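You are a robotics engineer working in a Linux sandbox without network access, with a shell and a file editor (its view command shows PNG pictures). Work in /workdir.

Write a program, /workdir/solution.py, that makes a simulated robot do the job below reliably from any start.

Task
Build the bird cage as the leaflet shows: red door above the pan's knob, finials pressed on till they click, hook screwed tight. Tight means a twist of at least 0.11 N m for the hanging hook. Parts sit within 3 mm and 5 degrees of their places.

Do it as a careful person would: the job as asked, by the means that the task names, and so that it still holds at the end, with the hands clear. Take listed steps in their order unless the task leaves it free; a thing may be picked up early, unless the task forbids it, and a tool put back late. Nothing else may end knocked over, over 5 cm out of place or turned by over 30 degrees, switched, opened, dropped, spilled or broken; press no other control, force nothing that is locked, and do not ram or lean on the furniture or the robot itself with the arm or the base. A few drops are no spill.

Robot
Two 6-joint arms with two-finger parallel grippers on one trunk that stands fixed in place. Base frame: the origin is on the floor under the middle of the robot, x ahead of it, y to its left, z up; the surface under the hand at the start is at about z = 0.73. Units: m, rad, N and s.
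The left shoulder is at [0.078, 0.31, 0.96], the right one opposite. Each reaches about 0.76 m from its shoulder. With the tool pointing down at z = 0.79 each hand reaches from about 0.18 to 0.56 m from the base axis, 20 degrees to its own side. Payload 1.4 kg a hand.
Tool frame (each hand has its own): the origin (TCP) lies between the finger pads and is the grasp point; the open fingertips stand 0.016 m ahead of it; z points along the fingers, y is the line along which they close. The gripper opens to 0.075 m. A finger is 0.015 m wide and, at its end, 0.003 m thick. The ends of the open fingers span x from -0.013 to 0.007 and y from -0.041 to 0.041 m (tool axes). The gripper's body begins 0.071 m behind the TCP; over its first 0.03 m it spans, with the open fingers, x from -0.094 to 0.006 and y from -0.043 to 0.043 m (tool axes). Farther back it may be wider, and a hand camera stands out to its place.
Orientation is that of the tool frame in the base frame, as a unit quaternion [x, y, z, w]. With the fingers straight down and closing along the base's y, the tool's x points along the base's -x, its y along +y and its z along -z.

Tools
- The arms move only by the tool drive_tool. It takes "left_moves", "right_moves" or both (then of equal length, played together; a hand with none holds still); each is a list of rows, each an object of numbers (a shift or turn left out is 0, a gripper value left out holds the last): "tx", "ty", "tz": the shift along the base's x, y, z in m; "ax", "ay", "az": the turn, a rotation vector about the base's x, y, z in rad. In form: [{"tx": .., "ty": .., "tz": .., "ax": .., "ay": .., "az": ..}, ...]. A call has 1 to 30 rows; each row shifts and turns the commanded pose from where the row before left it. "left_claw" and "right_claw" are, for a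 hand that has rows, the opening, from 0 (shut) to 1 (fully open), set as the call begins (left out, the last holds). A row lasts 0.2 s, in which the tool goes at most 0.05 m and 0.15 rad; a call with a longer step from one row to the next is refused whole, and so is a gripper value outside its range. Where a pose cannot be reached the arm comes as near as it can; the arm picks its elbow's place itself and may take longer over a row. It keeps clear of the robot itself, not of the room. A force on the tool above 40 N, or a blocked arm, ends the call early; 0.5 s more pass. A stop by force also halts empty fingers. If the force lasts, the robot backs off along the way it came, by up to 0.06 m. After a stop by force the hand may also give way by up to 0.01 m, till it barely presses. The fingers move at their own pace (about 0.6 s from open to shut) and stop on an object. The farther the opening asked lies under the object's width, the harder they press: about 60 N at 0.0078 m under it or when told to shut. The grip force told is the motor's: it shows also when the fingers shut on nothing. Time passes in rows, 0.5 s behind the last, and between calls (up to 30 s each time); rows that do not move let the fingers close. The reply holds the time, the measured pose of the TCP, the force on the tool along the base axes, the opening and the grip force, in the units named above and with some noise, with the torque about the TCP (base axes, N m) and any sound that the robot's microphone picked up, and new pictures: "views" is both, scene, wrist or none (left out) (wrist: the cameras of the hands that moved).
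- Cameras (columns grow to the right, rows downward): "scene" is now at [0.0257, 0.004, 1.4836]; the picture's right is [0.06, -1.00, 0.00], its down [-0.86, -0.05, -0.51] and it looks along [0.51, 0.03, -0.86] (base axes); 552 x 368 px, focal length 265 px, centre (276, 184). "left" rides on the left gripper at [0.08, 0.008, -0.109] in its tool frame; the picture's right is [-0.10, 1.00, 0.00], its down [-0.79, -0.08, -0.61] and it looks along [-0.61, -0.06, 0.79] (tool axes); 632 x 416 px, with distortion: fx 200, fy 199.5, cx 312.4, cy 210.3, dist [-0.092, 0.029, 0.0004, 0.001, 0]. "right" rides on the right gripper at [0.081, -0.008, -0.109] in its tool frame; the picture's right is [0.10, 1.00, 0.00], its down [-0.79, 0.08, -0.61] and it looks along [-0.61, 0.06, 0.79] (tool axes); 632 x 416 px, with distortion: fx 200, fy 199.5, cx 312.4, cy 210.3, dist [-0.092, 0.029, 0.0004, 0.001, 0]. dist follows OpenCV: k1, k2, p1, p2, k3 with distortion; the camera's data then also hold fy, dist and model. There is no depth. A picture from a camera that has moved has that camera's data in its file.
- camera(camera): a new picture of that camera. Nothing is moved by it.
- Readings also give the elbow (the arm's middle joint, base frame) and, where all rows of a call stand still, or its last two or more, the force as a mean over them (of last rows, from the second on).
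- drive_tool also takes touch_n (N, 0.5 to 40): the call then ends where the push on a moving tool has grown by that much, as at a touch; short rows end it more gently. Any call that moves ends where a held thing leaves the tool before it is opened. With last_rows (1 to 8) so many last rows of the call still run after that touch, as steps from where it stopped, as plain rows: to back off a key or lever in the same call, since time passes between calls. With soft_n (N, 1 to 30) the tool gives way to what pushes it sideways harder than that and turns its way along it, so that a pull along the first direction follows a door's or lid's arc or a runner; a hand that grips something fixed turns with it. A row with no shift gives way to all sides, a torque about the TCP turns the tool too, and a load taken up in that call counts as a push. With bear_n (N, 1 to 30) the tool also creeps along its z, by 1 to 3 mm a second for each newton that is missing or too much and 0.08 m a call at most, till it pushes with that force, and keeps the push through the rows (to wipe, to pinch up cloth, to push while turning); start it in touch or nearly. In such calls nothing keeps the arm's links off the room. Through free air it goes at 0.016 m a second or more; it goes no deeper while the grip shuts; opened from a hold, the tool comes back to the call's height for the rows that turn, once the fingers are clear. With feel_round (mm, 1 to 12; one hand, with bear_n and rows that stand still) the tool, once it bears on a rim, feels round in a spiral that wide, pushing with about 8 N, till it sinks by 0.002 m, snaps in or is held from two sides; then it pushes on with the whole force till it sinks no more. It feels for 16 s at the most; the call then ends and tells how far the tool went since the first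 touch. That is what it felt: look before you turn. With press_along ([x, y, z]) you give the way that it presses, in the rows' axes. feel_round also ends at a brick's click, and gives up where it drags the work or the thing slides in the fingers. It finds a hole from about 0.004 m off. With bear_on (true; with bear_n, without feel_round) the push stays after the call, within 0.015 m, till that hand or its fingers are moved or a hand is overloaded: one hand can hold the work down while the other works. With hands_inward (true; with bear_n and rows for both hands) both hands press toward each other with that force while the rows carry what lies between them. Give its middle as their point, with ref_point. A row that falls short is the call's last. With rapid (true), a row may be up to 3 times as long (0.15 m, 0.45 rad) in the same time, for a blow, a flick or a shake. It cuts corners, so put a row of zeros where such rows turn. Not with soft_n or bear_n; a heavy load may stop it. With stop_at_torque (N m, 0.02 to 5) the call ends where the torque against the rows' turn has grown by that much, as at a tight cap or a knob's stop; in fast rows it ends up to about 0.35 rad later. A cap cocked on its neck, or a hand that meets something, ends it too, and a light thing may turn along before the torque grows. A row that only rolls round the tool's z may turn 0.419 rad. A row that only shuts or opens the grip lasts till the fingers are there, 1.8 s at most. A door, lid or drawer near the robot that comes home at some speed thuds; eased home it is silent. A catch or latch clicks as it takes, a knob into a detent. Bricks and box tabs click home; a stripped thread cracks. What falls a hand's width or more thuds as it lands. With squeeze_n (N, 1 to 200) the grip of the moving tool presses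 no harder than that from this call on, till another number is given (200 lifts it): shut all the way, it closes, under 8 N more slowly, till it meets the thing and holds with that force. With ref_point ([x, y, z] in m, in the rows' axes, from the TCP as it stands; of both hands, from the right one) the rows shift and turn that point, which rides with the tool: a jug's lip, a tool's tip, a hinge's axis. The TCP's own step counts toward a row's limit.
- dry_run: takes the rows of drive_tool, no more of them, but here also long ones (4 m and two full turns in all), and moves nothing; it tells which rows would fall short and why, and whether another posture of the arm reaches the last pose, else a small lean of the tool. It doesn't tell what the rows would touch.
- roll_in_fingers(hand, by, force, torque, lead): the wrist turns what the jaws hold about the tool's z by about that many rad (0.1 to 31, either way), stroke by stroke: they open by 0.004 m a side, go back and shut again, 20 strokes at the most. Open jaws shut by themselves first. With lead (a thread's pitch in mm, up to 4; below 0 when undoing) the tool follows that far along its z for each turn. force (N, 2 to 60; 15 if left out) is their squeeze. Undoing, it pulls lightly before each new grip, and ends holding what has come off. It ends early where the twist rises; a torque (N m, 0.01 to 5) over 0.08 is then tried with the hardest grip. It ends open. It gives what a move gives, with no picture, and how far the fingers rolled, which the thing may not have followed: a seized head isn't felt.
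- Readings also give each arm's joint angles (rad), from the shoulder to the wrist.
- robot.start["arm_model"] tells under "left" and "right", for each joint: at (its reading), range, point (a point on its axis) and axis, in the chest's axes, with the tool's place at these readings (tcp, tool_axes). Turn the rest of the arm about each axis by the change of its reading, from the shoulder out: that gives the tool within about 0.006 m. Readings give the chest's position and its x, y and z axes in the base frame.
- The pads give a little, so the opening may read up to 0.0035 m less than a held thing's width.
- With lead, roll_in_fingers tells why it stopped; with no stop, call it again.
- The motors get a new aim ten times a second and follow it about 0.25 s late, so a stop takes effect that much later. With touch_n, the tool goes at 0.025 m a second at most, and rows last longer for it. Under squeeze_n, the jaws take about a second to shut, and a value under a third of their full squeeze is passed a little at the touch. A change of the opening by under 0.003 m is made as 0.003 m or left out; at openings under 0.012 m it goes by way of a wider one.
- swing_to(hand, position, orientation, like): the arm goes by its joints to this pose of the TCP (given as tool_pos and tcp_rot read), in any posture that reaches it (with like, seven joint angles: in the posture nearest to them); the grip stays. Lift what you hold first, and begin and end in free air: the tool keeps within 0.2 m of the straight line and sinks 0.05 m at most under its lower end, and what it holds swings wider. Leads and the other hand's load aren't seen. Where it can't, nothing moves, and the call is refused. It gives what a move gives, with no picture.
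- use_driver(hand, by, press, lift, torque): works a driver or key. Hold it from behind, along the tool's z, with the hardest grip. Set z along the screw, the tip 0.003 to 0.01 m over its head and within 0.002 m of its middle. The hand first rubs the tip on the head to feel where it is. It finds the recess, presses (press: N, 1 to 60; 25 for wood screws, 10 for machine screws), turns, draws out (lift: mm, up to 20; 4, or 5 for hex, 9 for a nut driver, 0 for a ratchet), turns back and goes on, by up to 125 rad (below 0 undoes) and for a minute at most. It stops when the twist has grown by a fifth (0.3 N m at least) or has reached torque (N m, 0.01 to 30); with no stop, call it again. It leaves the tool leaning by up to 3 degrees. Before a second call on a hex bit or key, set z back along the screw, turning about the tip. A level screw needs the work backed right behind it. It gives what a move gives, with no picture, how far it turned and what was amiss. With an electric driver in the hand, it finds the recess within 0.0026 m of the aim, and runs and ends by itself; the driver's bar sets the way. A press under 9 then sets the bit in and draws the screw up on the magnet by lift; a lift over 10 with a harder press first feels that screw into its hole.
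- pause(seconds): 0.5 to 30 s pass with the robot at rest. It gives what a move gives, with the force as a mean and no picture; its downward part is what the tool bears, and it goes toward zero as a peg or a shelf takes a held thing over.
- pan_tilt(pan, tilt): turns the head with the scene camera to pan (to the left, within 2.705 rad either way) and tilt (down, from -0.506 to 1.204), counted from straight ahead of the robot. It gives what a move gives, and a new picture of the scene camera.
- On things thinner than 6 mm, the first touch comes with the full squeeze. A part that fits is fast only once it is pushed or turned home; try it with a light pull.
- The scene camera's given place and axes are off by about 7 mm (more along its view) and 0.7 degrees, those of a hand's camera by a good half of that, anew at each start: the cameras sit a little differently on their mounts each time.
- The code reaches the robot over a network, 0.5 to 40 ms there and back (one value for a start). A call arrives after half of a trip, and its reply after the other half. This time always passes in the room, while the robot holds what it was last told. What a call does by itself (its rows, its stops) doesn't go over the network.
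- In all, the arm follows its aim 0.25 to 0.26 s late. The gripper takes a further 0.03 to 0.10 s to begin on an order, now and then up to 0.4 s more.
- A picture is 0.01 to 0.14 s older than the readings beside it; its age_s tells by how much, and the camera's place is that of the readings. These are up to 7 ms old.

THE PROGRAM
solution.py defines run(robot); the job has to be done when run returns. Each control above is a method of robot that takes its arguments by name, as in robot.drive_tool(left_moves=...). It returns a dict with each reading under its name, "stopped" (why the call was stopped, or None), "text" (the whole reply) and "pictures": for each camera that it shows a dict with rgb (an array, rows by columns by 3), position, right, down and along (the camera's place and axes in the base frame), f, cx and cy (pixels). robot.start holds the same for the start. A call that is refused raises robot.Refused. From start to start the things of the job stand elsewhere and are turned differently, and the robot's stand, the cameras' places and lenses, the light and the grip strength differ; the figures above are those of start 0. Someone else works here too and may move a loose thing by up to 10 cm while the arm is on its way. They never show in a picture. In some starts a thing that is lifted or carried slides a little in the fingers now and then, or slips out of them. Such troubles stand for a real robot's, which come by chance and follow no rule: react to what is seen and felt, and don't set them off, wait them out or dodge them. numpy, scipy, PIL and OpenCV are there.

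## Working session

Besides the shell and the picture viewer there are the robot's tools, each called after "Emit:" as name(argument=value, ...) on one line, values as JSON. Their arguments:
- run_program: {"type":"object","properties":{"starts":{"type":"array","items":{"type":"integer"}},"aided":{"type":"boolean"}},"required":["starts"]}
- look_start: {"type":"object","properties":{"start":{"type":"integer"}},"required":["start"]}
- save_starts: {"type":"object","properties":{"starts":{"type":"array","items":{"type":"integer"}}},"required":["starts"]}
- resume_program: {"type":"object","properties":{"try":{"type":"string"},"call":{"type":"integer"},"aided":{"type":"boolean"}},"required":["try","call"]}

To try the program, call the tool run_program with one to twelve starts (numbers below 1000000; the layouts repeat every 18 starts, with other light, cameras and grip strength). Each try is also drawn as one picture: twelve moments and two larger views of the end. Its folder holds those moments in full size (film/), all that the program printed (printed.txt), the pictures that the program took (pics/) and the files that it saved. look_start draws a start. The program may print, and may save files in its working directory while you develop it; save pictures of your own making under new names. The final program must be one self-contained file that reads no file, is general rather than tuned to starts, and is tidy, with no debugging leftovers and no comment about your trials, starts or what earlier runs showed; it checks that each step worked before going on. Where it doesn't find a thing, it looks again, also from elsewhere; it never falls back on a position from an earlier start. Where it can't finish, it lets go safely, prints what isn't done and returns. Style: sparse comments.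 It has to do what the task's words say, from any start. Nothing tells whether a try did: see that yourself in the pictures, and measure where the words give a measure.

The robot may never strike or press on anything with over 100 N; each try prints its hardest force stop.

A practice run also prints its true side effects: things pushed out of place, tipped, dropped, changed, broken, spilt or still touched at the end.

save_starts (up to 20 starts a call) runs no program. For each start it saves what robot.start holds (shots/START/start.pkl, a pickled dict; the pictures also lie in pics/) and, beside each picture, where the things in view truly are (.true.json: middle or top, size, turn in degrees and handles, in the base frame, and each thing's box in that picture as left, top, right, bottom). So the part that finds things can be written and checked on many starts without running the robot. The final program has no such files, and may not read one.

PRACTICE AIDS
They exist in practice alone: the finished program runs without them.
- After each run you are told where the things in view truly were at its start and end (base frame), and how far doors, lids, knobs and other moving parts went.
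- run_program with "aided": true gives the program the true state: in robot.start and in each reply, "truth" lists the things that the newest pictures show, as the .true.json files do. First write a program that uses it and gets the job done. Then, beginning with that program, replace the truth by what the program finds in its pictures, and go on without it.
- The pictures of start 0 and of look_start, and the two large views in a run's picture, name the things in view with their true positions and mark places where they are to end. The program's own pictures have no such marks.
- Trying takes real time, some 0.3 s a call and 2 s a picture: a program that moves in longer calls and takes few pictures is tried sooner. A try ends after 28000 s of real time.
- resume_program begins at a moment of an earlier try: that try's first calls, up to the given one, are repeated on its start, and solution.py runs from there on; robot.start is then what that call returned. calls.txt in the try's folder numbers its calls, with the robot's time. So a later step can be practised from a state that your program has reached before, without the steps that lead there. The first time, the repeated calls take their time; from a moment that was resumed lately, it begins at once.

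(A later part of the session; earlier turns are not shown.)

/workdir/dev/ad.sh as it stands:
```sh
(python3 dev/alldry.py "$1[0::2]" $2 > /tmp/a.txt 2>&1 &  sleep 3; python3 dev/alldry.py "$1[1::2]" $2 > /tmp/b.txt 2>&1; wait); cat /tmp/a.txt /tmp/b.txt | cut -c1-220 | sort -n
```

```bash
cd /workdir && cat src/k_job.py
```

```text
# ---------------------------------------------------------------- the job

CORNERS = [(x, y) for y in (70, -70) for x in (90, -90)]
PAN_SEAT = at(0, -12.2, 8.2)
BOSS_TOP, STUD_TOP, PITCH = 46.8, 57.8, 1.0
TIGHT = 0.25
HEADINGS = np.array([pose(rz(a)) for a in range(0, 360, 5)])
SEATS = {
    GRATE: [at(0, 0, 38)],
    CUP: [at(40 * s, 0, 45) for s in SIGNS],
    POST: [at(x, y, 14.2) for x, y in CORNERS],
    SHORT: [at(90 * s, 0, 45.8, 90 * s) for s in SIGNS],
    PERCH: [at(0, 28 * s, 137.1) for s in (1, -1)],
    LONG: [at(0, 70, 45.8)],
    DOOR: [at(0, -70, 45.8)],
    ROOF: [at(0, 0, 186.8)],
    FINIAL: [at(x, y, 195) for x, y in CORNERS],
    HOOK: [at(0, 0, 233.6)],
}


class WayIn:
    """How a part is led into its opening, one corner first. Sizes in mm, angles in degrees."""

    def __init__(self, corner, depth, lean=(0, 0), back=(0, 0), dip=2, above=5):
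        self.corners = QUARTERS * np.r_[corner, 0] * MM
        self.lean, self.back = np.radians(np.r_[lean, 0]), np.r_[back, 0] * MM
        self.depth, self.dip, self.above = np.multiply((depth, dip, above), MM)

    def pose(self, corner, height, back, lean):
        """The part in the frame of its seat."""
        side = np.sign(corner)
        return pose(rot(lean * np.cross(UP, side * self.lean)), corner - back * side * self.back + (self.depth + height) * UP) @ shift(*-corner)


WAYS_IN = {
    GRATE: WayIn((76.2, 58.2), 7.8, (2.5, 3), (2, 2), 3),
    CUP: WayIn((11, 11), 9, (8.5, 8.5), (1.2, 1.2), 3),
    POST: WayIn((5.9, 5.9), 31.6, (9, 9), (2, 2), 2),
    SHORT: WayIn((63.5, 2.9), 139.7, (1.5, 10), (1, 1.5), 2),
    LONG: WayIn((83.5, 2.9), 139.7, (1.2, 10), (1, 1.5), 2),
    DOOR: WayIn((83.5, 2.9), 139.7, (1.2, 10), (1, 1.5), 2),
    ROOF: WayIn((90, 70), 20.4),
    FINIAL: WayIn((1, 1), 12.2),
}


def level(M):
    return pose(rz(yaw_of(M)), M[:3, 3])


def pan_drawn(out, up=0):
    return at(0, -out, up) @ PAN_SEAT


class Job(Worker):
    onlooker = site = None

    # ---- base and pan

    def pickups(self):
        """For the parts that are taken from beside the standing cage: balls that cover the hand at each good grip."""
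        found = []
        for thing in self.world.of_kind(PERCH, ROOF):
            grips = self.grips[thing.kind]
            balls, sources = hand_balls(grips.opening), [(None, [thing.pose, moved(thing.pose, grips.lift * UP)])]
            tools = [[thing.pose @ moved(c.pose, d * c.away) for d in (0, 0.05)]
                     for hand in self.hands.values() for c in choices(hand, thing, grips, [], sources, enough=8)]
            if tools:
                found.append((np.array([[apply(T, balls[:, :3]) for T in pair] for pair in tools]), balls[:, 3]))
        return found

    def panel_heading(self):
        """1 or -1: which way along a short panel the left hand points when it takes it from the rack."""
        panel = self.one(SHORT).pose
        return np.sign(panel[:3, 0] @ (panel[:3, 3] - self.hands['left'].arm.chain.foot))

    def ease_of_work(self, B, pickups):
        """Roughly how far the joints stay from their limits, and the hands from the cage, while it is built at B."""
        left, right = (self.hands[side].arm for side in ('left', 'right'))
        toward = self.grips[SHORT].frames[:, 0, 0] * self.panel_heading()

        def rooms(arm, kind, seats, G):
            T = np.array([B @ seat @ G for seat in seats])
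            return np.minimum(*(joint_room(arm.reach(moved(T, h * UP))) for h in (0, self.grips[kind].entry + 0.025)))

        def room(arm, kind, seats, usable=...):
            return rooms(arm, kind, seats, self.grips[kind].poses[usable]).max()

        found = [room(left, POST, [seat]) for seat in SEATS[POST]] + [room(left, k, SEATS[k]) for k in (LONG, DOOR)]
        found += [room(right, FINIAL, [seat]) for seat in SEATS[FINIAL]] + [room(right, ROOF, SEATS[ROOF])]
        found += [max(min(room(left, SHORT, [a], toward > 0), room(right, SHORT, [b], toward < 0)) for a, b in (SEATS[SHORT], SEATS[SHORT][::-1]))]
        swings = [rooms(arm, HOOK, SEATS[HOOK][0] @ HEADINGS[::2], self.grips[HOOK].poses[:3]) for arm in (right, left)]
        found += [0.15 + max(np.minimum(swing, np.roll(swing, span, 0)).max() for swing in swings[:hands]) for hands, span in ((1, 8), (2, 13))]
        for P, radii in pickups:
            gaps = CAGE.distance(apply(inv(B), P.reshape(-1, 3))).reshape(P.shape[:-1]) - radii
            found.append(0.1 + 30 * min(gaps.min((1, 2)).max(), 0.02))
        return min(found) + 0.3 * np.mean(np.minimum(found, 0.4))

    def panel_score(self, B):
        """Score of the worst grip that the panels would need with the base at B and the posts in it."""
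        base, posts = self.one(BASE), self.world.of_kind(POST)
        left, right = self.hands.values()
        kept = [(t, t.parent, t.local) for t in [base] + posts]
        base.parent, base.local = None, B
        for post, seat in zip(posts, SEATS[POST]):
            post.parent, post.local = base, seat

        def score(kind, seat):
            panel, grips, targets = self.one(kind), self.grips[kind], self.targets(kind, seat, B)
            direct = choose([left], panel, grips, [panel.pose, moved(panel.pose, grips.lift * UP)], targets, enough=8)
            if direct and direct.score > 0.05:
                return direct.score
            relayed = choose([right], panel, grips, [], targets, enough=8)
            return max(direct.score if direct else -1, relayed.score - 0.05 if relayed else -1)

        worst = min(score(kind, seat) for kind in (SHORT, LONG, DOOR) for seat in SEATS[kind])
        for thing, parent, local in kept:
            thing.parent, thing.local = parent, local
        return worst

    def slide_base(self, route):
        """Grips a wall of the base and slides it over the table, as far along a route as one grip allows."""
        base, world = self.one(BASE), self.world
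        for count in range(len(route), 0, -1):
            if choice := choose(self.free_hands(), base, self.grips[BASE], [base.pose], [(None, route[:count][::-1])]):
                break
        else:
            raise Trouble('no hand can slide the base')
        hand = choice.hand
        self.park(self.other(hand))
        self.take(base, choice)
        try:
            for X in route[:count] + route[count - 1:count]:
                hand.line(X @ inv(level(base.pose)) @ hand.aimed, step=0.008, force=0 * UP)
                world.shake(base, spread(1, 1, 0.5, 0.7, 0.7, 1.5), choice.frame)
                world.tie(base, world.table, inv(world.table.pose) @ level(base.pose), spread(99, 99, 99, 0.2, 0.2, 99))
                hand.look(base)
                log('slid', mmdeg(untwist(inv(X) @ base.pose)), hand.force)
                if np.linalg.norm((hand.aimed - hand.pose)[:3, 3]) > 0.03:
                    raise Trouble('the base is stuck')
        finally:
            hand.line(hand.pose, force=0 * UP)
            place = level(inv(world.table.pose) @ base.pose)
            world.put(base, world.table, moved(place, -place[2, 3] * UP), spread(3, 3, 0.2, 0.1, 0.1, 2))
            hand.leave(choice)
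        hand.look(*(t for t in world.things if t.rides_on(base)))
        self.expect(base)

    def pan_has_way(self, B, floor):
        """Whether the pan could be slid into a base that stands at B."""
        poses = np.array([B @ pan_drawn(out) for out in (34, 95, 158)])
        reach = max(joint_room(hand.arm.reach(poses[:, None] @ self.grips[PAN].poses)).min(0).max() for hand in self.hands.values())
        return reach > 0.12 and floor.room(np.concatenate([apply(X, PAN.points) for X in poses])) > 0.006

    def turn_base(self):
        """Makes the base's slot face free table."""
        base = self.one(BASE)
        for _ in range(5):
            lane, floor = Floor(self.world, base, self.front, [self.one(PAN)]), Floor(self.world, base, self.front)
            if abs(wrap(yaw_of(base.pose) + 90)) < 20 and self.pan_has_way(base.pose, lane):
                return
            nodes = (node for _, node in floor.explore() if floor.nodes[node, 3] == 270 and self.pan_has_way(floor.pose(node), lane))
            node = next(nodes, None)
            if node is None:
                break
            self.slide_base(floor.route(node))
        raise Trouble('there is no room to slide the pan in')

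    def bring_base_near(self):
        """Slides the base to where both hands can work on it. If the grate lies in the way, one hand takes it early."""
        self.make_sure(SHORT)
        base, grate, pickups = self.one(BASE), self.one(GRATE), self.pickups()

        @cache
        def rough(x, y, yaw):
            return self.ease_of_work(pose(rz(yaw), (x, y, TABLE_Z)), pickups)

        @cache
        def ease(x, y, yaw):
            return rough(x, y, yaw) + min(self.panel_score(pose(rz(yaw), (x, y, TABLE_Z))) - 0.1, 0)

        def best(*ignored):
            floor, found = Floor(self.world, base, self.front, ignored), (-9, 0)
            places = [(2e-5 * effort, node, tuple(floor.nodes[node, [0, 1, 3]])) for effort, node in floor.explore()]
            places = [(rough(*p) - cost, cost, node, p) for cost, node, p in places if p[0] < 0.48 and abs(p[1]) < 0.13 and abs(p[2] - 270) < 20]
            for bound, cost, node, place in sorted(places, reverse=True)[:120]:
                if bound > found[0]:
                    found = max(found, (ease(*place) - cost, node))
            return *found, floor

        for _ in range(5):
            (gain, node, floor), (more, other, wider) = best(), best(grate)
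            now = ease(*base.pose[:2, 3], yaw_of(base.pose))
            log('work pose', floor.nodes[node] * 1000, round(gain, 2), round(more, 2), round(now, 2))
            if more > gain + 0.08 and gain < 0.4:
                self.park(self.fetch(grate, self.targets(GRATE, SEATS[GRATE][0], wider.pose(other))).hand)
            elif gain > now + 0.06:
                self.slide_base(floor.route(node))
            else:
                break
        if ease(*base.pose[:2, 3], yaw_of(base.pose)) < -0.3:
            raise Trouble('the base cannot be brought within reach')
        self.site = level(base.pose)

    def keep_base_in_place(self):
        """Slides the base back if it has been pushed away, as long as a hand can get at its walls."""
        base = self.one(BASE)
        off = untwist(inv(self.site) @ base.pose)
        if np.linalg.norm(off[:2]) < 0.03 and abs(off[5]) < np.radians(12):
            return
        count, floor = steps_between(base.pose, self.site, 0.04, 0.27), Floor(self.world, base, self.front)
        route = [between(base.pose, self.site, (k + 1) / count) for k in range(count)]
        log('base off', mmdeg(off), [round(floor.gap(X), 3) for X in route])
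        if (min(map(floor.gap, route)) >= min(floor.gap(base.pose), 0.005) - 0.002
                and choose(self.free_hands(), base, self.grips[BASE], [base.pose], [(None, route[:1])])):
            self.one(PAN).seated = False
            self.slide_base(route)

    def fit_pan(self):
        base, pan = self.one(BASE), self.one(PAN)
        if not pan.in_hand:
            self.make_sure(BASE)
            self.turn_base()
        choice = self.fetch(pan, [(PAN_SEAT, [base.pose @ pan_drawn(*p) for p in ((34, 1), (95, 2), (158, 2), (158, 30))])])
        hand, aside = choice.hand, 0.0

        def tool(out, up):
            return base.pose @ shift(aside, 0, 0) @ pan_drawn(out, up) @ inv(pan.local)

        def goes_in(out, up):
            """The base slides under a few newtons, so a pan that catches shows only by lagging behind."""
            hand.line(tool(out, up), step=0.005, touch_n=6, trust=0)
            lag = (tool(out, up) - hand.pose)[:3, 3] @ base.pose[:3, 1]
            if lag > 0.005:
                self.world.shake(base, spread(1, 10, 0, 0, 0, 1))
            hand.look(pan, base)
            log('pan off', mmdeg(self.off_seat(pan, pan_drawn(out))), 'lag %.1f' % (lag * 1000), base.fit)
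            return self.off_seat(pan, pan_drawn(out))[1] > -0.007

        hand.travel(tool(158, 30))
        for up in (1.8, 3.3, 0.3, 1.8, -1.5, 5):
            hand.look(pan, base)
            self.expect(base)
            for out in (154, 150, 147, 144):
                hand.line(tool(out, up), trust=0.7)
                hand.look(pan, base)
                log('nose', (apply(inv(base.pose) @ pan.pose, [(-.074, .069, 0), (.074, .069, 0)]) * 1000 - (0, 0, 8.2)).ravel())
            if all(goes_in(*stage) for stage in ((126, up), (98, 1.5), (66, 1), (34, 1))):
                self.let_go(pan, choice, base)
                return hand.look(base, pan)
            # the corner that catches turns the base, which shows on which side it was
            aside = np.clip(aside + np.clip(0.06 * self.off_seat(pan, PAN_SEAT)[5], -0.002, 0.002), -0.005, 0.005)
            hand.line(tool(158, 2), step=0.006)
            hand.doubt_grip(2)
        raise Trouble('the pan does not go into its slot')

    def push_pan(self):
        """Pushes the pan home by its knob with shut fingers."""
        base, pan, world = self.one(BASE), self.one(PAN), self.world
        poke = Grips(PAN, [((0, -106, 10), range(0, 360, 15))], (0, 15, 30, 45), 15, 6, 0, 0, 0, gap=0)
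        choice = choose(self.free_hands(), pan, poke, [pan.pose], [(None, [base.pose @ pan_drawn(-10)])])
        if choice is None:
            raise Trouble("no hand reaches the pan's knob")
        hand = choice.hand
        self.park(self.other(hand))
        hand.travel(pan.pose @ moved(choice.pose, 0.04 * choice.away), width=0)
        hand.look(base, pan)
        hand.line(pan.pose @ choice.pose, step=0.008)
        gap = PAN.distance(apply(inv(pan.pose) @ hand.pose, hand_balls(0)[:, :3])).min()
        inward = base.pose[:3, 1]
        hand.line(moved(hand.pose, (gap - self.off_seat(pan, PAN_SEAT)[1] + 0.004) * inward), step=0.004, touch_n=6)
        world.shake(base, spread(2, 3, 0, 0, 0, 1))
        world.put(pan, base, PAN_SEAT, spread(1, 4, 0.3, 0.2, 0.2, 0.7))
        hand.line(moved(hand.pose, -0.01 * inward), moved(hand.pose, 0.05 * UP - 0.025 * inward))
        hand.look(base, pan)
        self.expect(base)
        if pan.fit < 0.5:
            self.guess(hand.picture, pan, base, [pan_drawn(out) for out in range(0, 45, 8)], spread(1, 4, 0.3, 0.2, 0.2, 0.7))
        log('pan off', mmdeg(self.off_seat(pan, PAN_SEAT)))
        if pan.fit < 0.3 or self.off_seat(pan, PAN_SEAT)[1] < -0.002:
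            raise Trouble('the pan is not home')
        pan.seated = base.seated = True

    # ---- parts that go in from above

    def off_seat(self, thing, seat):
        """Shift and turn of a part from its seat, in the axes of the base."""
        M = inv(self.one(BASE).pose) @ thing.pose
        return np.r_[M[:3, 3] - seat[:3, 3], rotvec(M[:3, :3] @ seat[:3, :3].T)]

    def look(self, hand, thing):
        for eye in (hand, self.onlooker):
            if eye:
                eye.look(self.one(BASE), thing)

< truncated lines 299-323 >
...lean_in(thing, choice, corner):
                hand.line(tool(0), step=0.005, force=-1.0 * UP, touch_n=5)
                self.look(hand, thing)
                log('down', mmdeg(self.off_seat(thing, seat)))
                off = self.off_seat(thing, seat)
                if self.press(hand) if thing.kind is FINIAL else off[2] < near and np.abs(off[:2]).max() < 0.006:
                    return self.release(thing, choice, seat)
            hand.line(tool(way.depth + 0.008), step=0.005)
        raise Trouble(f'the {thing.kind.name} does not go in')

    def call_onlooker(self, thing, choice):
        """A hand sees its own panel only edge-on, so the other hand's camera watches the grooves."""
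        hand, onlooker, way = choice.hand, self.other(choice.hand), WAYS_IN[thing.kind]
        seat = self.one(BASE).pose @ choice.seat
        poses = [seat @ way.pose(corner, h, 0, lean) for corner in way.corners[:2] for h, lean in ((0, 1), (-way.depth, 0))]
        postures = [q for q in hand.arm.reach(np.array(poses) @ inv(thing.local)) if joint_room(q) > 0]
        if self.view(onlooker, apply(seat, way.corners + (way.depth + 0.01) * UP), 0.21, 20, seat[:3, 1], postures):
            self.onlooker = onlooker
            onlooker.look(thing, self.one(BASE))

    def corners(self, thing, choice):
        """Corners of a part that it can be led in with, the easiest first."""
        way, hand, base = WAYS_IN[thing.kind], choice.hand, self.one(BASE)
        space, found = Space(self.world, hand.arm, choice.grips.opening, [thing], NO_POINTS), []
        for corner in way.corners:
            Q = hand.arm.reach(np.array([base.pose @ choice.seat @ way.pose(corner, h, 0, 1) @ inv(thing.local) for h in (0.01, -0.004)]))
            if joint_room(Q).min() > 0.03:
                found.append((min(joint_room(Q).min(), 0.2) + 20 * min(space.clearance(Q).min(), 0.008), corner))
        return [corner for _, corner in sorted(found, key=lambda f: -f[0])]

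    def lean_in(self, thing, choice, corner):
        """Dips one corner of the part into the opening, slides it to the wall and sets the part upright."""
        base, hand, way = self.one(BASE), choice.hand, WAYS_IN[thing.kind]

        def tool(*state):
            return base.pose @ choice.seat @ way.pose(corner, *state) @ inv(thing.local)

        def lean_on(down, sideways, *states):
            force = (base.pose @ choice.seat)[:3, :3] @ unit(np.sign(corner) * way.back) * sideways - down * UP
            hand.line(*(tool(*state) for state in states), step=0.003, force=force, point=apply(thing.local, corner * (corner[0] < 0.05, 1, 1)))

        def tell(tag):
            M = inv(choice.seat) @ inv(base.pose) @ thing.pose
            p = (apply(M, corner) - corner - way.depth * UP) * 1000 * (np.sign(corner) + UP)
            log('  ', tag, p, np.degrees(rotvec(M[:3, :3])), hand.force)

        hand.line(tool(way.above, 1, 1), step=0.008)
        self.look(hand, thing)
        tell('hover %s' % np.sign(corner[:2]))
        lean_on(0.5, 0, (0.002, 1, 1), (-way.dip, 1, 1))
        tell('dip')
        if way.lean.any():
            lean_on(0.9, 0.7, (-way.dip, 0, 1))
            tell('slid')
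            lean_on(1.6, 0.3, *[(-way.dip - 0.004 * t, 0, 1 - t) for t in (1 / 3, 2 / 3, 1)])
            tell('up')
        lean_on(1, 0, (-way.dip - 0.004, 0, 0))
        self.look(hand, thing)
        tell('seen')
        heights = apply(inv(base.pose @ choice.seat) @ thing.pose, way.corners)[:, 2] - way.depth
        if heights.max() < -0.002:
            return True
        # it has come down on the rim, which tells its height better than a picture does
        hand.doubt_grip(2)
        if heights.min() > 0:
            lowest = shift(*way.corners[heights.argmin()])
            self.world.tie(thing, base, shift(0, 0, -heights.min()) @ inv(base.pose) @ thing.pose, spread(99, 99, 1, 99, 99, 99), lowest)
        return False

    def press(self, hand):
        """Pushes a finial down harder and harder; True once it is heard to snap on."""
        self.rig.heard, T = '', hand.pose
        for push in range(8, 33, 4):
            hand.line(T, force=-push * UP)
            if snapped := re.search('heard:.*(snap|click)', self.rig.heard):
                break
        hand.line(T, force=0 * UP)
        log('  pressed', push, bool(snapped))
        return bool(snapped)

    def release(self, thing, choice, seat):
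        """Lets go of a part, which settles into its seat, and checks that it has."""
        base = self.one(BASE)
        self.let_go(thing, choice, base)
        self.world.put(thing, base, seat, spread(1, 1, 1, 0.7, 0.7, 1))
        self.look(choice.hand, thing)
        log('seated', thing.kind.name, mmdeg(self.off_seat(thing, seat)), thing.points, thing.fit)
        if thing.kind is not FINIAL:
            self.expect(thing, 0.25)
            if not self.sits(thing, seat):
                raise Trouble(f'the {thing.kind.name} does not sit right')

    def sits(self, thing, seat):
        offs = np.abs([self.off_seat(thing, seat @ turn) for turn in thing.kind.symmetries()])
        return (offs < spread(5, 5, 4, 5, 5, 8)).all(1).any()

    def fit_perch(self, thing, seat):
        """A perch is lowered past the top rails at an angle, then turned square over its cradles."""
        base = self.one(BASE)
        ways = [[shift(0, 0, h) @ seat for h in (0, 0.018)] + [at(0, 0, z, yaw) for z in (156, 185, 230)] for yaw in (-20, 20)]
        choice = self.fetch(thing, [([X @ turn for X in way], [base.pose @ X @ turn for X in way]) for way in ways for turn in PERCH.symmetries()])
        hand, way = choice.hand, choice.seat

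        def tool(X):
            return base.pose @ X @ inv(thing.local)

        hand.travel(tool(way[4]))
        hand.look(thing, base)
        for _ in range(3):
            for X in (shift(0, 0, 0.012) @ way[3], way[2], way[1]):
                hand.line(tool(X), step=0.005, touch_n=5)
                hand.look(thing, base)
                log('perch', mmdeg(self.off_seat(thing, X)))
            hand.line(tool(way[0]), step=0.004, force=-0.7 * UP)
            hand.look(thing, base)
            off = self.off_seat(thing, way[0])
            log('down', mmdeg(off))
            if off[2] + 0.08 * abs(off[4]) < 0.004:
                return self.release(thing, choice, way[0])
            hand.line(*map(tool, way[1:]), step=0.005)
        raise Trouble('the perch does not drop into its cradles')

    # ---- the hook

    def fit_hook(self, thing, seat):
        if thing.parent is not self.one(ROOF):
            self.start_thread(thing, seat)
        self.screw_down(thing)

    def watch_roof(self, hand, *things):
        """The cage stands loose, so a nut that binds can turn it."""
        base, roof = self.one(BASE), self.one(ROOF)
        hand.look(*things, roof)
        if roof.fit < 0.5:
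            places = [base.local @ at(0, 0, 0, yaw) for yaw in range(-80, 81, 8)]
            self.guess(hand.picture, base, self.world.table, places, spread(4, 4, 0.2, 0.1, 0.1, 3), 0.5)

    def start_thread(self, thing, seat):
        """Sets the nut on the stud and turns it under a light push until it has sunk onto the thread."""
        base, roof = self.one(BASE), self.one(ROOF)
        targets = [(X, [base.pose @ X @ at(0, 0, h, yaw) for h, yaw in ((0, 0), (30, 0), (0, -40), (0, -80))])
                   for X in seat @ at(0, 0, 11) @ HEADINGS[::3]]
        choice = self.fetch(thing, targets)
        hand, yaw = choice.hand, yaw_of(base.pose @ choice.seat)

        def tool(height, turn):
            return roof.pose @ at(0, 0, height, yaw - yaw_of(roof.pose) - turn) @ inv(thing.local)

        hand.travel(tool(STUD_TOP + 30, 0))
        hand.look(thing, roof)
        checkpoint(self, 'hover')
        for _ in range(5):
            hand.line(tool(STUD_TOP + 5, 0), step=0.008)
            self.watch_roof(hand, thing)
            hand.line(tool(STUD_TOP - 1, 0), step=0.003, force=-1.0 * UP)
            hand.line(*(tool(STUD_TOP - 3, turn) for turn in (20, 40, 60, 40, 20, 0, 20, 40, 60, 80)), force=-1.5 * UP)
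            self.watch_roof(hand, thing)
            M = inv(roof.pose) @ thing.pose
            log('thread', M[:3, 3] * 1000)
            if M[2, 3] < (STUD_TOP - 2) * MM and np.linalg.norm(M[:2, 3]) < 0.004:
                hand.line(hand.pose, force=0 * UP)
                self.world.put(thing, roof, at(0, 0, M[2, 3] / MM, yaw_of(M)), spread(0.2, 0.2, 0.7, 0.2, 0.2, 3))
                return hand.leave(choice)
            hand.line(*(tool(STUD_TOP + 5, turn) for turn in (80, 40)))
        raise Trouble('the hook does not go onto its stud')

    def widest_swing(self, thing):
        """The hand and the grip that can turn the hook farthest in one stroke, and the headings that they reach."""
        grips, found = self.grips[HOOK], []
        for hand, index in product(self.hands.values(), range(3)):
            axis = self.one(ROOF).pose @ shift(0, 0, thing.local[2, 3])
            reached = np.tile(joint_room(hand.arm.reach(axis @ HEADINGS @ grips.poses[index])) > 0.08, 2)
            first = np.argmax(reached[1:] & ~reached[:-1]) + 1
            headings = 5 * (first + np.arange(min(np.argmin(reached[first:]), 34)))
            found.append((len(headings), Choice(hand, grips, index, None, 0), headings))
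        _, choice, headings = max(found, key=lambda f: f[0])
        if len(headings) < 25:
            raise Trouble('no hand has room to turn the hook')
        return choice, headings

    def screw_down(self, thing):
        """Turns the nut in strokes, taking it each time with its ring along the fingers, until it is tight."""
        roof, world, (choice, headings) = self.one(ROOF), self.world, self.widest_swing(thing)
        hand, middle = choice.hand, np.median(headings)

        def tool(heading):
            return roof.pose @ at(0, 0, thing.local[2, 3] / MM, heading) @ choice.pose

        def heading():
            return middle + wrap(yaw_of(inv(roof.pose) @ hand.pose @ inv(choice.pose)) - middle)

        def arc(end):
            return [tool(a) for a in np.linspace(heading(), end, 8)[1:]]

        def along_ring(within):
            return headings[np.abs(wrap(headings - yaw_of(thing.local), 180)) < within]

        self.park(self.other(hand))
        away = rz(yaw_of(roof.pose) + middle) @ choice.away
        hand.travel(moved(tool(middle), 0.06 * away), width=choice.grips.opening)
        for back in (0.025, 0):
            hand.look(roof)
            hand.line(moved(tool(middle), back * away), step=0.008)
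        snug = False
        for _ in range(60):
            self.watch_roof(hand)
            log('screw', thing.local[:3, 3] * 1000, round(yaw_of(thing.local)), thing.fit, snug)
            if thing.fit < 0.3:
                thing.astray = True
                raise Trouble('the hook has come off its stud')
            hand.line(*arc(along_ring(33)[-1]), turn=0.13)
            hand.shut(200 if snug else 20)
            start, twist = heading(), 0.0
            if snug:
                for k, end in enumerate(np.arange(start - 2, max(start - 32, headings[0]), -2)):
                    hand.line(tool(end), force=0 * UP)
                    twist = hand.torque[2]
                    log('  twist', k, twist)
                    if twist > TIGHT or (k > 3 and twist < 0.05):
                        break
                snug = twist >= 0.05
            else:
                push = 1.5 if thing.local[2, 3] > (STUD_TOP - 5) * MM else 0
                snug = not hand.line(*arc(headings[0]), turn=0.1, force=-push * UP, stop_at_torque=0.11)
            hand.line(hand.pose, force=0 * UP)
            turned = start - heading()
            thing.local = thing.local @ at(0, 0, -PITCH * turned / 360, -turned)
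            world.shake(thing, spread(0, 0, 0.2, 0, 0, 8))
            hand.open(choice.grips.opening)
            if twist > TIGHT:
                hand.look(roof)
                log('tight', thing.local[:3, 3] * 1000, twist)
                hand.leave(choice)
                if thing.local[2, 3] < (BOSS_TOP + 2) * MM:
                    return
                raise Trouble('the hook binds before it is down')
        raise Trouble('the hook does not get tight')

    # ---- the whole job

    def fit_next(self, kind, seat):
        """Fits the part of this kind that is under way, else the loose one nearest to the middle. One that is boxed in comes last."""
        self.onlooker = None
        if kind not in (FINIAL, HOOK):
            self.keep_base_in_place()
        if not self.one(PAN).seated:
            self.push_pan()
        if kind is LONG:
            self.make_sure(kind)
        loose = [t for t in self.world.of_kind(kind) if not t.seated]
        thing = min(loose, key=lambda t: (not (t.in_hand or t.rides_on(self.one(BASE))), t.stuck, t.home is None, abs(t.pose[1, 3])))
        if thing.in_hand or kind in (FINIAL, HOOK) or not self.sits(thing, seat):
            {PERCH: self.fit_perch, HOOK: self.fit_hook}.get(kind, self.fit)(thing, seat)
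        thing.seated = True

    def steps(self):
        yield 'finding the kit', self.survey
        yield 'the pan', self.fit_pan
        yield 'pushing the pan home', self.push_pan
        yield 'bringing the base within reach', self.bring_base_near
        yield 'the pan, which creeps as the base slides', self.push_pan
        for kind, seats in SEATS.items():
            for k, seat in enumerate(seats):
                yield f'{kind.name} {k + 1} of {len(seats)}', partial(self.fit_next, kind, seat)
        yield 'taking the hands clear', self.park_both

    def attempt(self, step):
        self.world.berth = 0.0
        for tries_left in range(6, -1, -1):
            try:
                if tries_left < 6:
                    self.recover()
                if self.world.fences:
                    self.notice_changes()
                return step()
            except Trouble as trouble:
                log('TROUBLE', trouble)
                checkpoint(self, 'trouble')
                if not tries_left:
                    raise

    def give_up(self):
        """Puts back what the hands hold and takes them clear."""
        for hand in self.hands.values():
            with suppress(Trouble):
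                if hand.held:
                    self.put_back(hand)
            with suppress(Trouble):
                if hand.held:
                    hand.line(moved(hand.pose, (TABLE_Z - hand.held.pose[2, 3]) * UP), step=0.005, touch_n=3)
            with suppress(Trouble):
                hand.open(OPEN_WIDTH)
                self.park(hand)


def run(robot):
    job = Job(robot)
    steps = list(job.steps())
    for k, (_, step) in enumerate(steps):
        try:
            job.attempt(step)
        except Exception as trouble:
            job.give_up()
            print(f'Stopped: {trouble}. Not done: ' + ', '.join(name for name, _ in steps[k:]))
            return
    print('The bird cage is built.')
```

```bash
cd /workdir && sed -n 295,326p src/k_job.py; cat solution.py; export OMP_NUM_THREADS=1; bash dev/ad.sh "range(18)"
```

```text
        for eye in (hand, self.onlooker):
            if eye:
                eye.look(self.one(BASE), thing)

    @staticmethod
    def targets(kind, seat, B):
        depth = WAYS_IN[kind].depth
        return [(seat @ turn, [moved(B @ seat @ turn, h * UP) for h in (depth / 30, depth / 2, depth + 0.03)]) for turn in kind.symmetries()]

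    def fit(self, thing, seat):
        base, way = self.one(BASE), WAYS_IN[thing.kind]
        targets = self.targets(thing.kind, seat, base.pose)

        def tool(height):
            return base.pose @ shift(0, 0, height) @ seat @ inv(thing.local)

        for _ in range(3):
            self.onlooker = None
            choice = self.fetch(thing, targets, push=30 * (thing.kind is FINIAL))
            hand, seat = choice.hand, choice.seat
            hand.travel(tool(way.depth + 0.03))
            self.look(hand, thing)
            if thing.kind in (SHORT, LONG, DOOR):
                self.call_onlooker(thing, choice)
            if not choice.has_slid(thing):
                break
        checkpoint(self, 'hover')
        for corner in (self.corners(thing, choice) * 6)[:6]:
            for near in (0.003, min(0.6 * way.depth, 0.012)) * self.lean_in(thing, choice, corner):
                hand.line(tool(0), step=0.005, force=-1.0 * UP, touch_n=5)
                self.look(hand, thing)
                log('down', mmdeg(self.off_seat(thing, seat)))
import sys
sys.path.insert(0,'/workdir/dev')
from harness import *
CFG=eval(open('/workdir/dev/cfg.txt').read())
def run(robot):
    job=begin(robot,CFG.get('resume'))
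    try:
        if CFG.get('exp'):
            exec(open('/workdir/dev/exp.py').read(),globals()); return experiment(job)
        if CFG.get('resume') and any(t.astray for t in job.world.things): job.recover()
        for k,(name,step) in enumerate(job.steps()):
            if k<getattr(job,'k',0): continue
            if k>=CFG.get('stop',99): break
            job.k=k; job.attempt(step); job.k=k+1; checkpoint(job,f'step {k} done')
    except Exception:
        log(traceback.format_exc()); print(traceback.format_exc()[-200:])
0 ok 16s base [410.  50.] -82 ease 0.42 [(np.float64(0.3), np.float64(0.3), np.float64(0.3))] slides 6 picks 20  told 2 relays 1 low []
1 ok 18s base [370.  50.] -75 ease 0.49 [(np.float64(0.43), np.float64(0.43), np.float64(0.43))] slides 5 picks 20 early told 2 relays 1 low []
2 ok 20s base [390.  -0.] -83 ease 0.43 [(np.float64(0.42), np.float64(0.42), np.float64(0.42))] slides 16 picks 20 early told 2 relays 1 low []
3 ok 22s base [370.  50.] -75 ease 0.49 [(np.float64(0.43), np.float64(0.43), np.float64(0.43))] slides 5 picks 20 early told 2 relays 1 low []
4 ok 21s base [380.  50.] -83 ease 0.49 [(np.float64(0.42), np.float64(0.43), np.float64(0.42))] slides 6 picks 20  told 2 relays 1 low []
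5 ok 19s base [370.  40.] -75 ease 0.50 [(np.float64(0.44), np.float64(0.44), np.float64(0.44))] slides 5 picks 20  told 2 relays 1 low []
6 ok 15s base [380.  -0.] -83 ease 0.43 [(np.float64(0.43), np.float64(0.43), np.float64(0.43))] slides 6 picks 20  told 2 relays 1 low []
7 ok 17s base [380. -50.] -90 ease 0.44 [(np.float64(0.42), np.float64(0.42), np.float64(0.42))] slides 10 picks 20 early told 2 relays 1 low []
8 ok 14s base [400. -80.] -97 ease 0.33 [(np.float64(0.33), np.float64(0.33), np.float64(0.33))] slides 4 picks 20  told 2 relays 1 low []
9 ok 17s base [370. -30.] -90 ease 0.42 [(np.float64(0.42), np.float64(0.42), np.float64(0.42))] slides 5 picks 21  told 2 relays 1 low []
10 ok 17s base [380. -70.] -97 ease 0.45 [(np.float64(0.45), np.float64(0.45), np.float64(0.45))] slides 7 picks 20 early told 2 relays 1 low []
11 ok 15s base [370.  50.] -75 ease 0.49 [(np.float64(0.43), np.float64(0.43), np.float64(0.43))] slides 5 picks 20  told 2 relays 1 low []
12 ok 13s base [370. -30.] -90 ease 0.42 [(np.float64(0.42), np.float64(0.42), np.float64(0.42))] slides 5 picks 20  told 2 relays 1 low []
13 ok 16s base [370. 100.] -75 ease 0.35 [(np.float64(0.15), np.float64(0.15), np.float64(0.15))] slides 5 picks 20 early told 2 relays 1 low [('finial', -0.26)]
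14 ok 14s base [410.  20.] -75 ease 0.39 [(np.float64(0.39), np.float64(0.4), np.float64(0.39))] slides 4 picks 20  told 2 relays 1 low []
15 ok 17s base [390. -60.] -98 ease 0.44 [(np.float64(0.44), np.float64(0.44), np.float64(0.44))] slides 5 picks 20  told 2 relays 1 low []
16 ok 16s base [370. -30.] -98 ease 0.42 [(np.float64(0.38), np.float64(0.42), np.float64(0.38))] slides 5 picks 20  told 2 relays 1 low []
17 ok 18s base [440.  50.] -75 ease 0.31 [(np.float64(0.24), np.float64(0.24), np.float64(0.24))] slides 5 picks 20 early told 2 relays 1 low [('finial', -0.24)]
```

```bash
cd /workdir && sed -n 1,330p src/j_work.py
```

```text
# ---------------------------------------------------------------- looking, taking and placing

PARKED = {'left': np.array([0.2, -0.45, 1.55, 1.0, 0, 0]), 'right': np.array([0, -0.45, 1.55, 1.0, 0, 0])}
KIT = (ROOF, BASE, GRATE, PAN, BLOCK, RACK, REST, STRIP, CUP, CUP)
CAMERA_TILT = 37.7
TABLE_AREA = np.array([(0.18, -0.66), (0.78, 0.66)])


def fence(*blocks):
    return Kind('fence', box(0, 1, 0, 1, 0, 1, ANY), np.array(blocks) / MM, 1)


def extent(things):
    return bounds(np.concatenate([apply(t.pose, t.kind.points) for t in things]))


class Worker:
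    def __init__(self, robot):
        self.rig = Rig(robot)
        self.world = self.rig.world
        self.hands = {side: Hand(self.rig, side) for side in ('left', 'right')}
        self.grips, self.patterns = make_grips(), {}
        self.first_picture = self.changes = None

    def one(self, kind):
        return self.world.of_kind(kind)[0]

    def park(self, hand):
        if np.abs(hand.arm.q - PARKED[hand.side]).max() > 0.1:
            hand.go(PARKED[hand.side])

    def park_both(self):
        for hand in self.hands.values():
            with suppress(Trouble):
                self.park(hand)
        for hand in self.hands.values():
            self.park(hand)

    def other(self, hand):
        return self.hands['left' if hand.side == 'right' else 'right']

    def free_hands(self):
        return [hand for hand in self.hands.values() if not hand.held]

    # ---- survey

    def pattern(self, kind):
        if kind not in self.patterns:
            self.patterns[kind] = Pattern([(kind, EYE)] + [(LONG if k is DOOR else k, M) for k, M, _ in CONTENTS.get(kind, ())])
        return self.patterns[kind]

    def missing(self):
        return [kind for k, kind in enumerate(KIT) if len(self.world.of_kind(kind)) <= KIT[:k].count(kind)]

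    def discover(self, pic):
        """Adds the things of the kit that this picture shows clearly."""
        world, finder = self.world, Finder(self.world, pic)
        for kind in self.missing():
            low, high = TABLE_AREA.copy()
            if kind is CUP and len(world.of_kind(BASE, ROOF)) == 2:
                high[0] = extent(world.of_kind(BASE, ROOF))[1][0] + 0.02
            score, X = finder.find(self.pattern(kind), low, high, world.things)
            if score > 0.66:
                thing = world.add(kind, world.table, EYE, np.zeros(6))
                self.locate(thing, X, pic)
                for member, M, sd in CONTENTS.get(kind, ()):
                    world.add(member, thing, M, sd)
        world.see(pic)
        self.tell_apart(pic)

    def support(self, pic, thing):
        """How much a picture speaks for a thing as it is now taken to be, by its edges and by a panel's coloured parts."""
        world, mesh = self.world, thing.kind.mesh
        o = world.outline(pic, 2, [thing])
        if not len(o.uv):
            return 0.0
        o.scan(3)
        votes = (o.agree(np.zeros(len(o.uv))) - 0.4).sum()
        if thing.kind in (SHORT, DOOR):
            P = apply(inv(world.camera_pose(pic)) @ thing.pose, mesh.quads[mesh.stuff != CANE].reshape(-1, 3))
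            xy = np.clip(P[:, :2] / np.maximum(P[:, 2:], 0.01), -1.6, 1.6)
            xy = np.stack(np.meshgrid(*(np.arange(a, b, 1.5 / pic.f[0]) for a, b in zip(xy.min(0), xy.max(0)))), -1).reshape(-1, 2)
            _, body, stuff, _ = cast(xy, world.bodies(pic))
            shown = (body == world.things.index(thing)) & (stuff != CANE) & pic.inside(pic.bend(xy))
            votes += (likeness(tones(pic.sample(pic.bend(xy[shown]))), stuff[shown]) - 0.38).sum()
        return votes

    def undecided(self):
        return [t for t in self.world.of_kind(BASE, SHORT, LONG, DOOR) if not (t.seated or t.in_hand)]

    def readings(self):
        """Every way to name the loose panels and to turn them and the base, with its votes, the likeliest first."""
        things = self.undecided()
        kinds = Counter(t.kind for t in things)
        found = [dict(zip(things, forms)) for forms in product(*(t.votes for t in things)) if Counter(k for k, _ in forms) == kinds]
        return sorted(((sum(t.votes[reading[t]] for t in things), reading) for reading in found), key=lambda f: -f[0])

    def tell_apart(self, pic):
        """Weighs which way the base and the panels face, and which panel is which."""
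        for thing in self.undecided():
            kind, local = thing.kind, thing.local
            for form in [(BASE, 0), (BASE, 180)] if kind is BASE else [(SHORT, 0), (SHORT, 180), (LONG, 0), (DOOR, 0)]:
                thing.kind, thing.local = form[0], local @ pose(rz(form[1] - thing.turned))
                thing.votes[form] = thing.votes.get(form, 0) + self.support(pic, thing)
            thing.kind, thing.local = kind, local
        for thing, (kind, yaw) in self.readings()[0][1].items():
            self.world.reframe(thing, pose(rz(yaw - thing.turned)))
            thing.kind, thing.turned = kind, yaw

    def make_sure(self, *kinds):
        """Looks at things from closer by until it is clear what they are and which way they face."""
        for slope, hand in product((35, 20, 55), self.free_hands()):
            (best, reading), *others = self.readings()
            things = [t for t in reading if t.kind in kinds]
            log('sure', [(t.kind.name, t.turned) for t in things], min([best - votes for votes, other in others if any(other[t] != reading[t] for t in things)], default=99))
            if all(best - votes > 40 for votes, other in others if any(other[t] != reading[t] for t in things)):
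                return
            points = np.concatenate([apply(t.pose, QUARTERS * t.kind.high / 2 + t.kind.high / 2 * UP) for t in things])
            self.park(self.other(hand))
            if self.view(hand, points, 0.24, slope, things[0].pose[:3, 1]):
                hand.look()
                self.tell_apart(hand.picture)

    def view(self, hand, points, distance=0.24, slope=45, facing=None, postures=()):
        """Takes a hand's camera to where it sees these points, clear of some postures of the other arm. False if it cannot."""
        world, mount, target = self.world, self.world.cameras[hand.side].local, np.mean(points, 0)
        heading = np.degrees(np.arctan2(*(target - hand.arm.chain.foot)[1::-1]))
        costs, eyes = [], []
        for swing, steeper, below, farther in product(range(-75, 76, 15), (-15, 0, 15), (12, 24), (0, 0.05, 0.11)):
            sight = rz(heading + swing) @ ry(slope + steeper) @ (1, 0, 0)
            R = rz(heading + swing) @ ry(slope + steeper + CAMERA_TILT - below - 90) @ DOWN
            askew = abs(swing) / 100 if facing is None else 3 * (1 - abs(sight @ facing)) + abs(swing) / 300
            costs.append(askew + abs(steeper) / 50 + farther * 8)
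            eyes.append(pose(R, target - (distance + farther) * sight - R @ mount[:3, 3]) @ mount)
        Q, other = hand.arm.reach(np.array(eyes) @ inv(mount)), self.other(hand).arm
        order = [k for k in np.argsort(costs) if joint_room(Q[k]) > 0.08][:120]
        space = Space(world, hand.arm, OPEN_WIDTH, alone=True)
        for q in (other.q, *postures):
            space.avoid(other, q, other.width)
            order = [k for k, gap in zip(order, space.clearance(Q[order])) if gap >= 0.035] if order else []
        bodies = [(t.kind.mesh, t.pose) for t in world.things] + other.bodies()

        def hidden(k):
            P = apply(inv(eyes[k]), points)
            return (cast(P[:, :2] / P[:, 2:], [(mesh, inv(eyes[k]) @ M) for mesh, M in bodies])[0] < P[:, 2] - 0.03).mean()

        for k in sorted(order[:25], key=lambda k: costs[k] + 3 * hidden(k))[:3]:
            if Space(world, hand.arm, OPEN_WIDTH).path(hand.arm.q, Q[k]):
                hand.go(Q[k], width=OPEN_WIDTH)
                return True
        return False

    def scene_picture(self, pan=0.0, tilt=1.05):
        return Picture('scene', self.rig.call('pan_tilt', pan=pan, tilt=tilt)['pictures']['scene'])

    def calibrate(self, hand):
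        """Finds how a camera sits from the fingers, which stay sharp in the mean of pictures with different backgrounds."""
        pictures = []
        for pitch, roll in ((0, 0.7), (-0.2, -0.7), (0, 0)):
            hand.go(PARKED[hand.side] + (0, 0, 0, pitch, 0, roll), width=OPEN_WIDTH)
            pictures.append(self.rig.picture(hand.side))
        pictures[0].rgb = np.mean([pic.rgb for pic in pictures], 0)
        for _ in range(3):
            self.world.see(pictures[0])
            log('calibrate', hand.side, hand.arm.points, hand.arm.fit)
            if hand.arm.fit > 0.45:
                return
            self.world.shake(self.world.cameras[hand.side], spread(6, 6, 12, 0, 0, 0))

    def survey(self):
        self.park_both()
        if not self.world.things:
            for hand in self.hands.values():
                self.calibrate(hand)
        self.first_picture = self.scene_picture()
        self.discover(self.first_picture)
        for rounds, (x, y, azimuth, tilt) in enumerate(((0.34, 0.27, 5, 5), (0.34, 0.1, -30, 5), (0.3, 0.38, 15, 0), (0.44, 0.3, 0, 15))):
            if rounds > 1 and not self.missing():
                break
            for hand in self.hands.values():
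                s = -hand.arm.chain.sign
                hand.travel(pose(rz(s * azimuth) @ ry(-tilt) @ DOWN, (x, s * y, TABLE_Z + (0.28 if s > 0 else 0.23))))
                hand.look()
                self.discover(hand.picture)
                if rounds:
                    self.park(hand)
            if self.missing():
                self.discover(self.scene_picture(0.35 * (-1) ** rounds, 0.95 + 0.05 * rounds))
        if self.missing():
            raise Trouble('not found: ' + ', '.join(kind.name for kind in self.missing()))
        self.set_fences()

    def set_fences(self):
        """Nothing is known of the room beyond the kit, so the arms keep within its outline."""
        low, high = extent(self.world.things)
        self.front = low[0] + 0.01
        right = min(low[1] - 0.03, -0.39)
        near, far = extent(self.world.of_kind(BASE, ROOF))
        backs = (far[0], near[1], far[1]), (extent(self.world.of_kind(BASE, ROOF, STRIP))[1][0], near[1] - 0.08, near[1])
        self.world.fences = [
            fence((0, 1, -1, right, 0, 2)),
            fence((0, 1, high[1] + 0.04, 1, 0, TABLE_Z + 0.05), (0, 1, high[1] + 0.065, 1, 0, TABLE_Z + 0.17)),
            fence(*[(x + 0.02 + 0.3 * z, 1.2, a, b, 0, TABLE_Z + z + 0.06) for x, a, b in backs for z in np.arange(0, 0.3, 0.06)]),
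            fence((high[0] + 0.15, 1.2, -1, 1, 0, 2))]

    # ---- taking and letting go

    def fetch(self, thing, targets, **options):
        """Takes a part so that it can go to one of the targets, if need be by way of the other hand or the table."""
        grips = self.grips[thing.kind]
        for moves_left in range(8, -1, -1):
            if thing.in_hand:
                break
            if not moves_left:
                raise Trouble(f'the {thing.kind.name} does not come to lie handy')
            if thing.kind in (CUP, FINIAL, HOOK) and tilt_of(thing.pose) > 45:
                self.stand_up(thing)
            elif choice := self.first_grip(thing, targets, **options):
                self.pick_up(thing, choice)
            else:
                self.make_handy(thing, self.grips_for(thing), targets, **options)
        for _ in range(2):
            hand = self.hands[thing.parent.side]
            self.park(self.other(hand))
            if choice := choose([hand], thing, grips, [], targets, **options):
                return choice
            held = Choice(hand, hand.choice.as_held(thing), 0, None, 0)
            relay = choose_relay([held], choices(self.other(hand), thing, grips, [], targets, enough=99, **options), thing)
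            if relay is None:
                break
            self.hand_on(thing, *relay)
        self.put_back(self.hands[thing.parent.side])
        raise Trouble(f'the grip on the {thing.kind.name} does not take it to its place')

    def grips_for(self, thing):
        fallen = thing.parent is self.world.table and (thing.kind is PERCH or thing.kind in FALLEN and tilt_of(thing.pose) > 45)
        return grips_across(thing.kind, roll_of(thing.pose)) if fallen else self.grips[thing.kind]

    def lifted(self, thing):
        return [thing.pose, moved(thing.pose, self.lift_height(thing) * UP)]

    def first_grip(self, thing, targets, **options):
        giver, taker = hands = sorted(self.hands.values(), key=lambda hand: np.linalg.norm(hand.arm.chain.foot - thing.pose[:3, 3]))
        grips = self.grips_for(thing)
        choice = choose(hands, thing, grips, self.lifted(thing), targets, **options)
        if choice or thing.kind in (PAN, ROOF):
            return choice
        firsts = choices(giver, thing, grips, [], [(None, self.lifted(thing))], enough=99)
        relay = choose_relay(firsts, choices(taker, thing, self.grips[thing.kind], [], targets, enough=99, **options), thing)
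        return relay and relay[0]

    def hand_on(self, thing, first, second, place):
        giver = first.hand
        log('relay', place[:3, 3] * 1000, yaw_of(place))
        giver.travel(place @ inv(thing.local))
        giver.look(thing)
        self.take(thing, second)
        giver.leave(first)
        self.park(giver)
        second.hand.look(thing)

    def put_back(self, hand):
        self.set_down(hand.held, hand.choice, *hand.held.home)

    def spots(self, thing, R, count):
        """Targets on the table at which a part has room when turned by R: a few for each heading, the best first."""
        world, found = self.world, []
        grid = apply(world.table.pose, list(product(np.arange(self.front, 0.53, 0.02), np.arange(-0.44, 0.45, 0.02), [0])))
        away = np.linalg.norm(grid - thing.pose[:3, 3], axis=1)
        handy = (away < 0.28) & (cdist(grid[:, :2], [hand.arm.chain.foot[:2] for hand in self.hands.values()]).min(1) > 0.21)
        grid, away = grid[handy], away[handy]
        for yaw in range(0, 360, 30):
            X = pose(rz(yaw)) @ resting(thing.kind, R)
            P = (grid[:, None] + apply(X, thing.kind.points[::2])).reshape(-1, 3)
            room = np.minimum(gaps_to(P, world.things, thing), P[:, 0] + 0.03 - self.front)
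            room = np.min([room] + [f.distance(P) for f in world.fences], 0).reshape(len(grid), -1).min(1)
            merit = np.where(room > 0.003, room - 0.1 * away, -np.inf)
            for _ in range(count):
                if np.isfinite(merit[k := merit.argmax()]):
                    found.append((merit[k], moved(X, grid[k])))
                    merit[np.linalg.norm(grid - grid[k], axis=1) < min(0.07, 0.01 + 1.5 * room[k])] = -np.inf
        return [(X, [X, moved(X, 0.045 * UP)]) for _, X in sorted(found, key=lambda f: -f[0])]

    def move_on_table(self, thing, choice):
        self.pick_up(thing, choice)
        self.set_down(thing, choice, self.world.table, inv(self.world.table.pose) @ choice.seat)
        if thing.kind in (CUP, FINIAL, HOOK, PERCH):
            self.search(thing)

    def shift_on_table(self, thing, grips, targets, **options):
        """Sets a part down anew, so that a grip can take it to one of the targets. False if that cannot be done."""
        hands, flat = self.hands.values(), settled(thing.kind, thing.pose)[:3, :3]
        if thing.kind in (SHORT, LONG, DOOR) or (thing.kind is POST and tilt_of(thing.pose) < 45):
            return False
        for spot in self.spots(thing, flat, 10):
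            choice = choose(hands, thing, grips, self.lifted(thing), [spot], enough=5)
            if choice and choose(hands, thing, grips, spot[1], targets, enough=1, **options):
                self.move_on_table(thing, choice)
                return True
        return False

    def nudge(self, thing):
        """Pushes a part over the table with shut fingers, to where it is easier to take. False if no hand can."""
        world, hands, grips, found = self.world, self.free_hands(), self.grips_for(thing), []
        for poke, stroke, way in pushes(thing):
            P = [apply(X, thing.kind.points) for X in way]
            gaps = np.array([gaps_to(points, world.things, thing) for points in P])
            if gaps.min() < min(gaps[0].min(), 0) - 0.001 or P[-1][:, 0].min() < min(self.front, P[0][:, 0].min() - 0.005):
                continue
            if push := choose(hands, thing, poke, way[:1], [(way[-1], [moved(way[0], t * stroke) for t in (1, 0.5)])], enough=8):
                grip = choose(hands, thing, grips, [], [(None, [way[-1], moved(way[-1], grips.lift * UP)])], enough=8)
                found.append(((grip.score if grip else -1) + 10 * gaps[-1].mean() + 0.3 * push.score, push, stroke))
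        if not found:
            return False
        _, push, stroke = max(found, key=lambda f: f[0])
        log('nudge', round(_, 2), push.hand.side, stroke * 1000, round(push.score, 2))
        hand = push.hand
        self.park(self.other(hand))
        hand.travel(thing.pose @ moved(push.pose, 0.04 * push.away), width=0)
        for back in (0.02, 0):
            hand.look(thing)
            start = thing.pose @ moved(push.pose, back * push.away)
            hand.line(start, step=0.005, touch_n=5)
        hand.line(moved(start, stroke), step=0.005, touch_n=6)
        hand.line(moved(hand.pose, 0.04 * thing.pose[:3, :3] @ push.away - 0.004 * unit(stroke)), step=0.008)
        world.put(thing, world.table, inv(world.table.pose) @ push.seat, spread(10, 10, 10, 0, 0, 0))
        self.search(thing)
        return True
```

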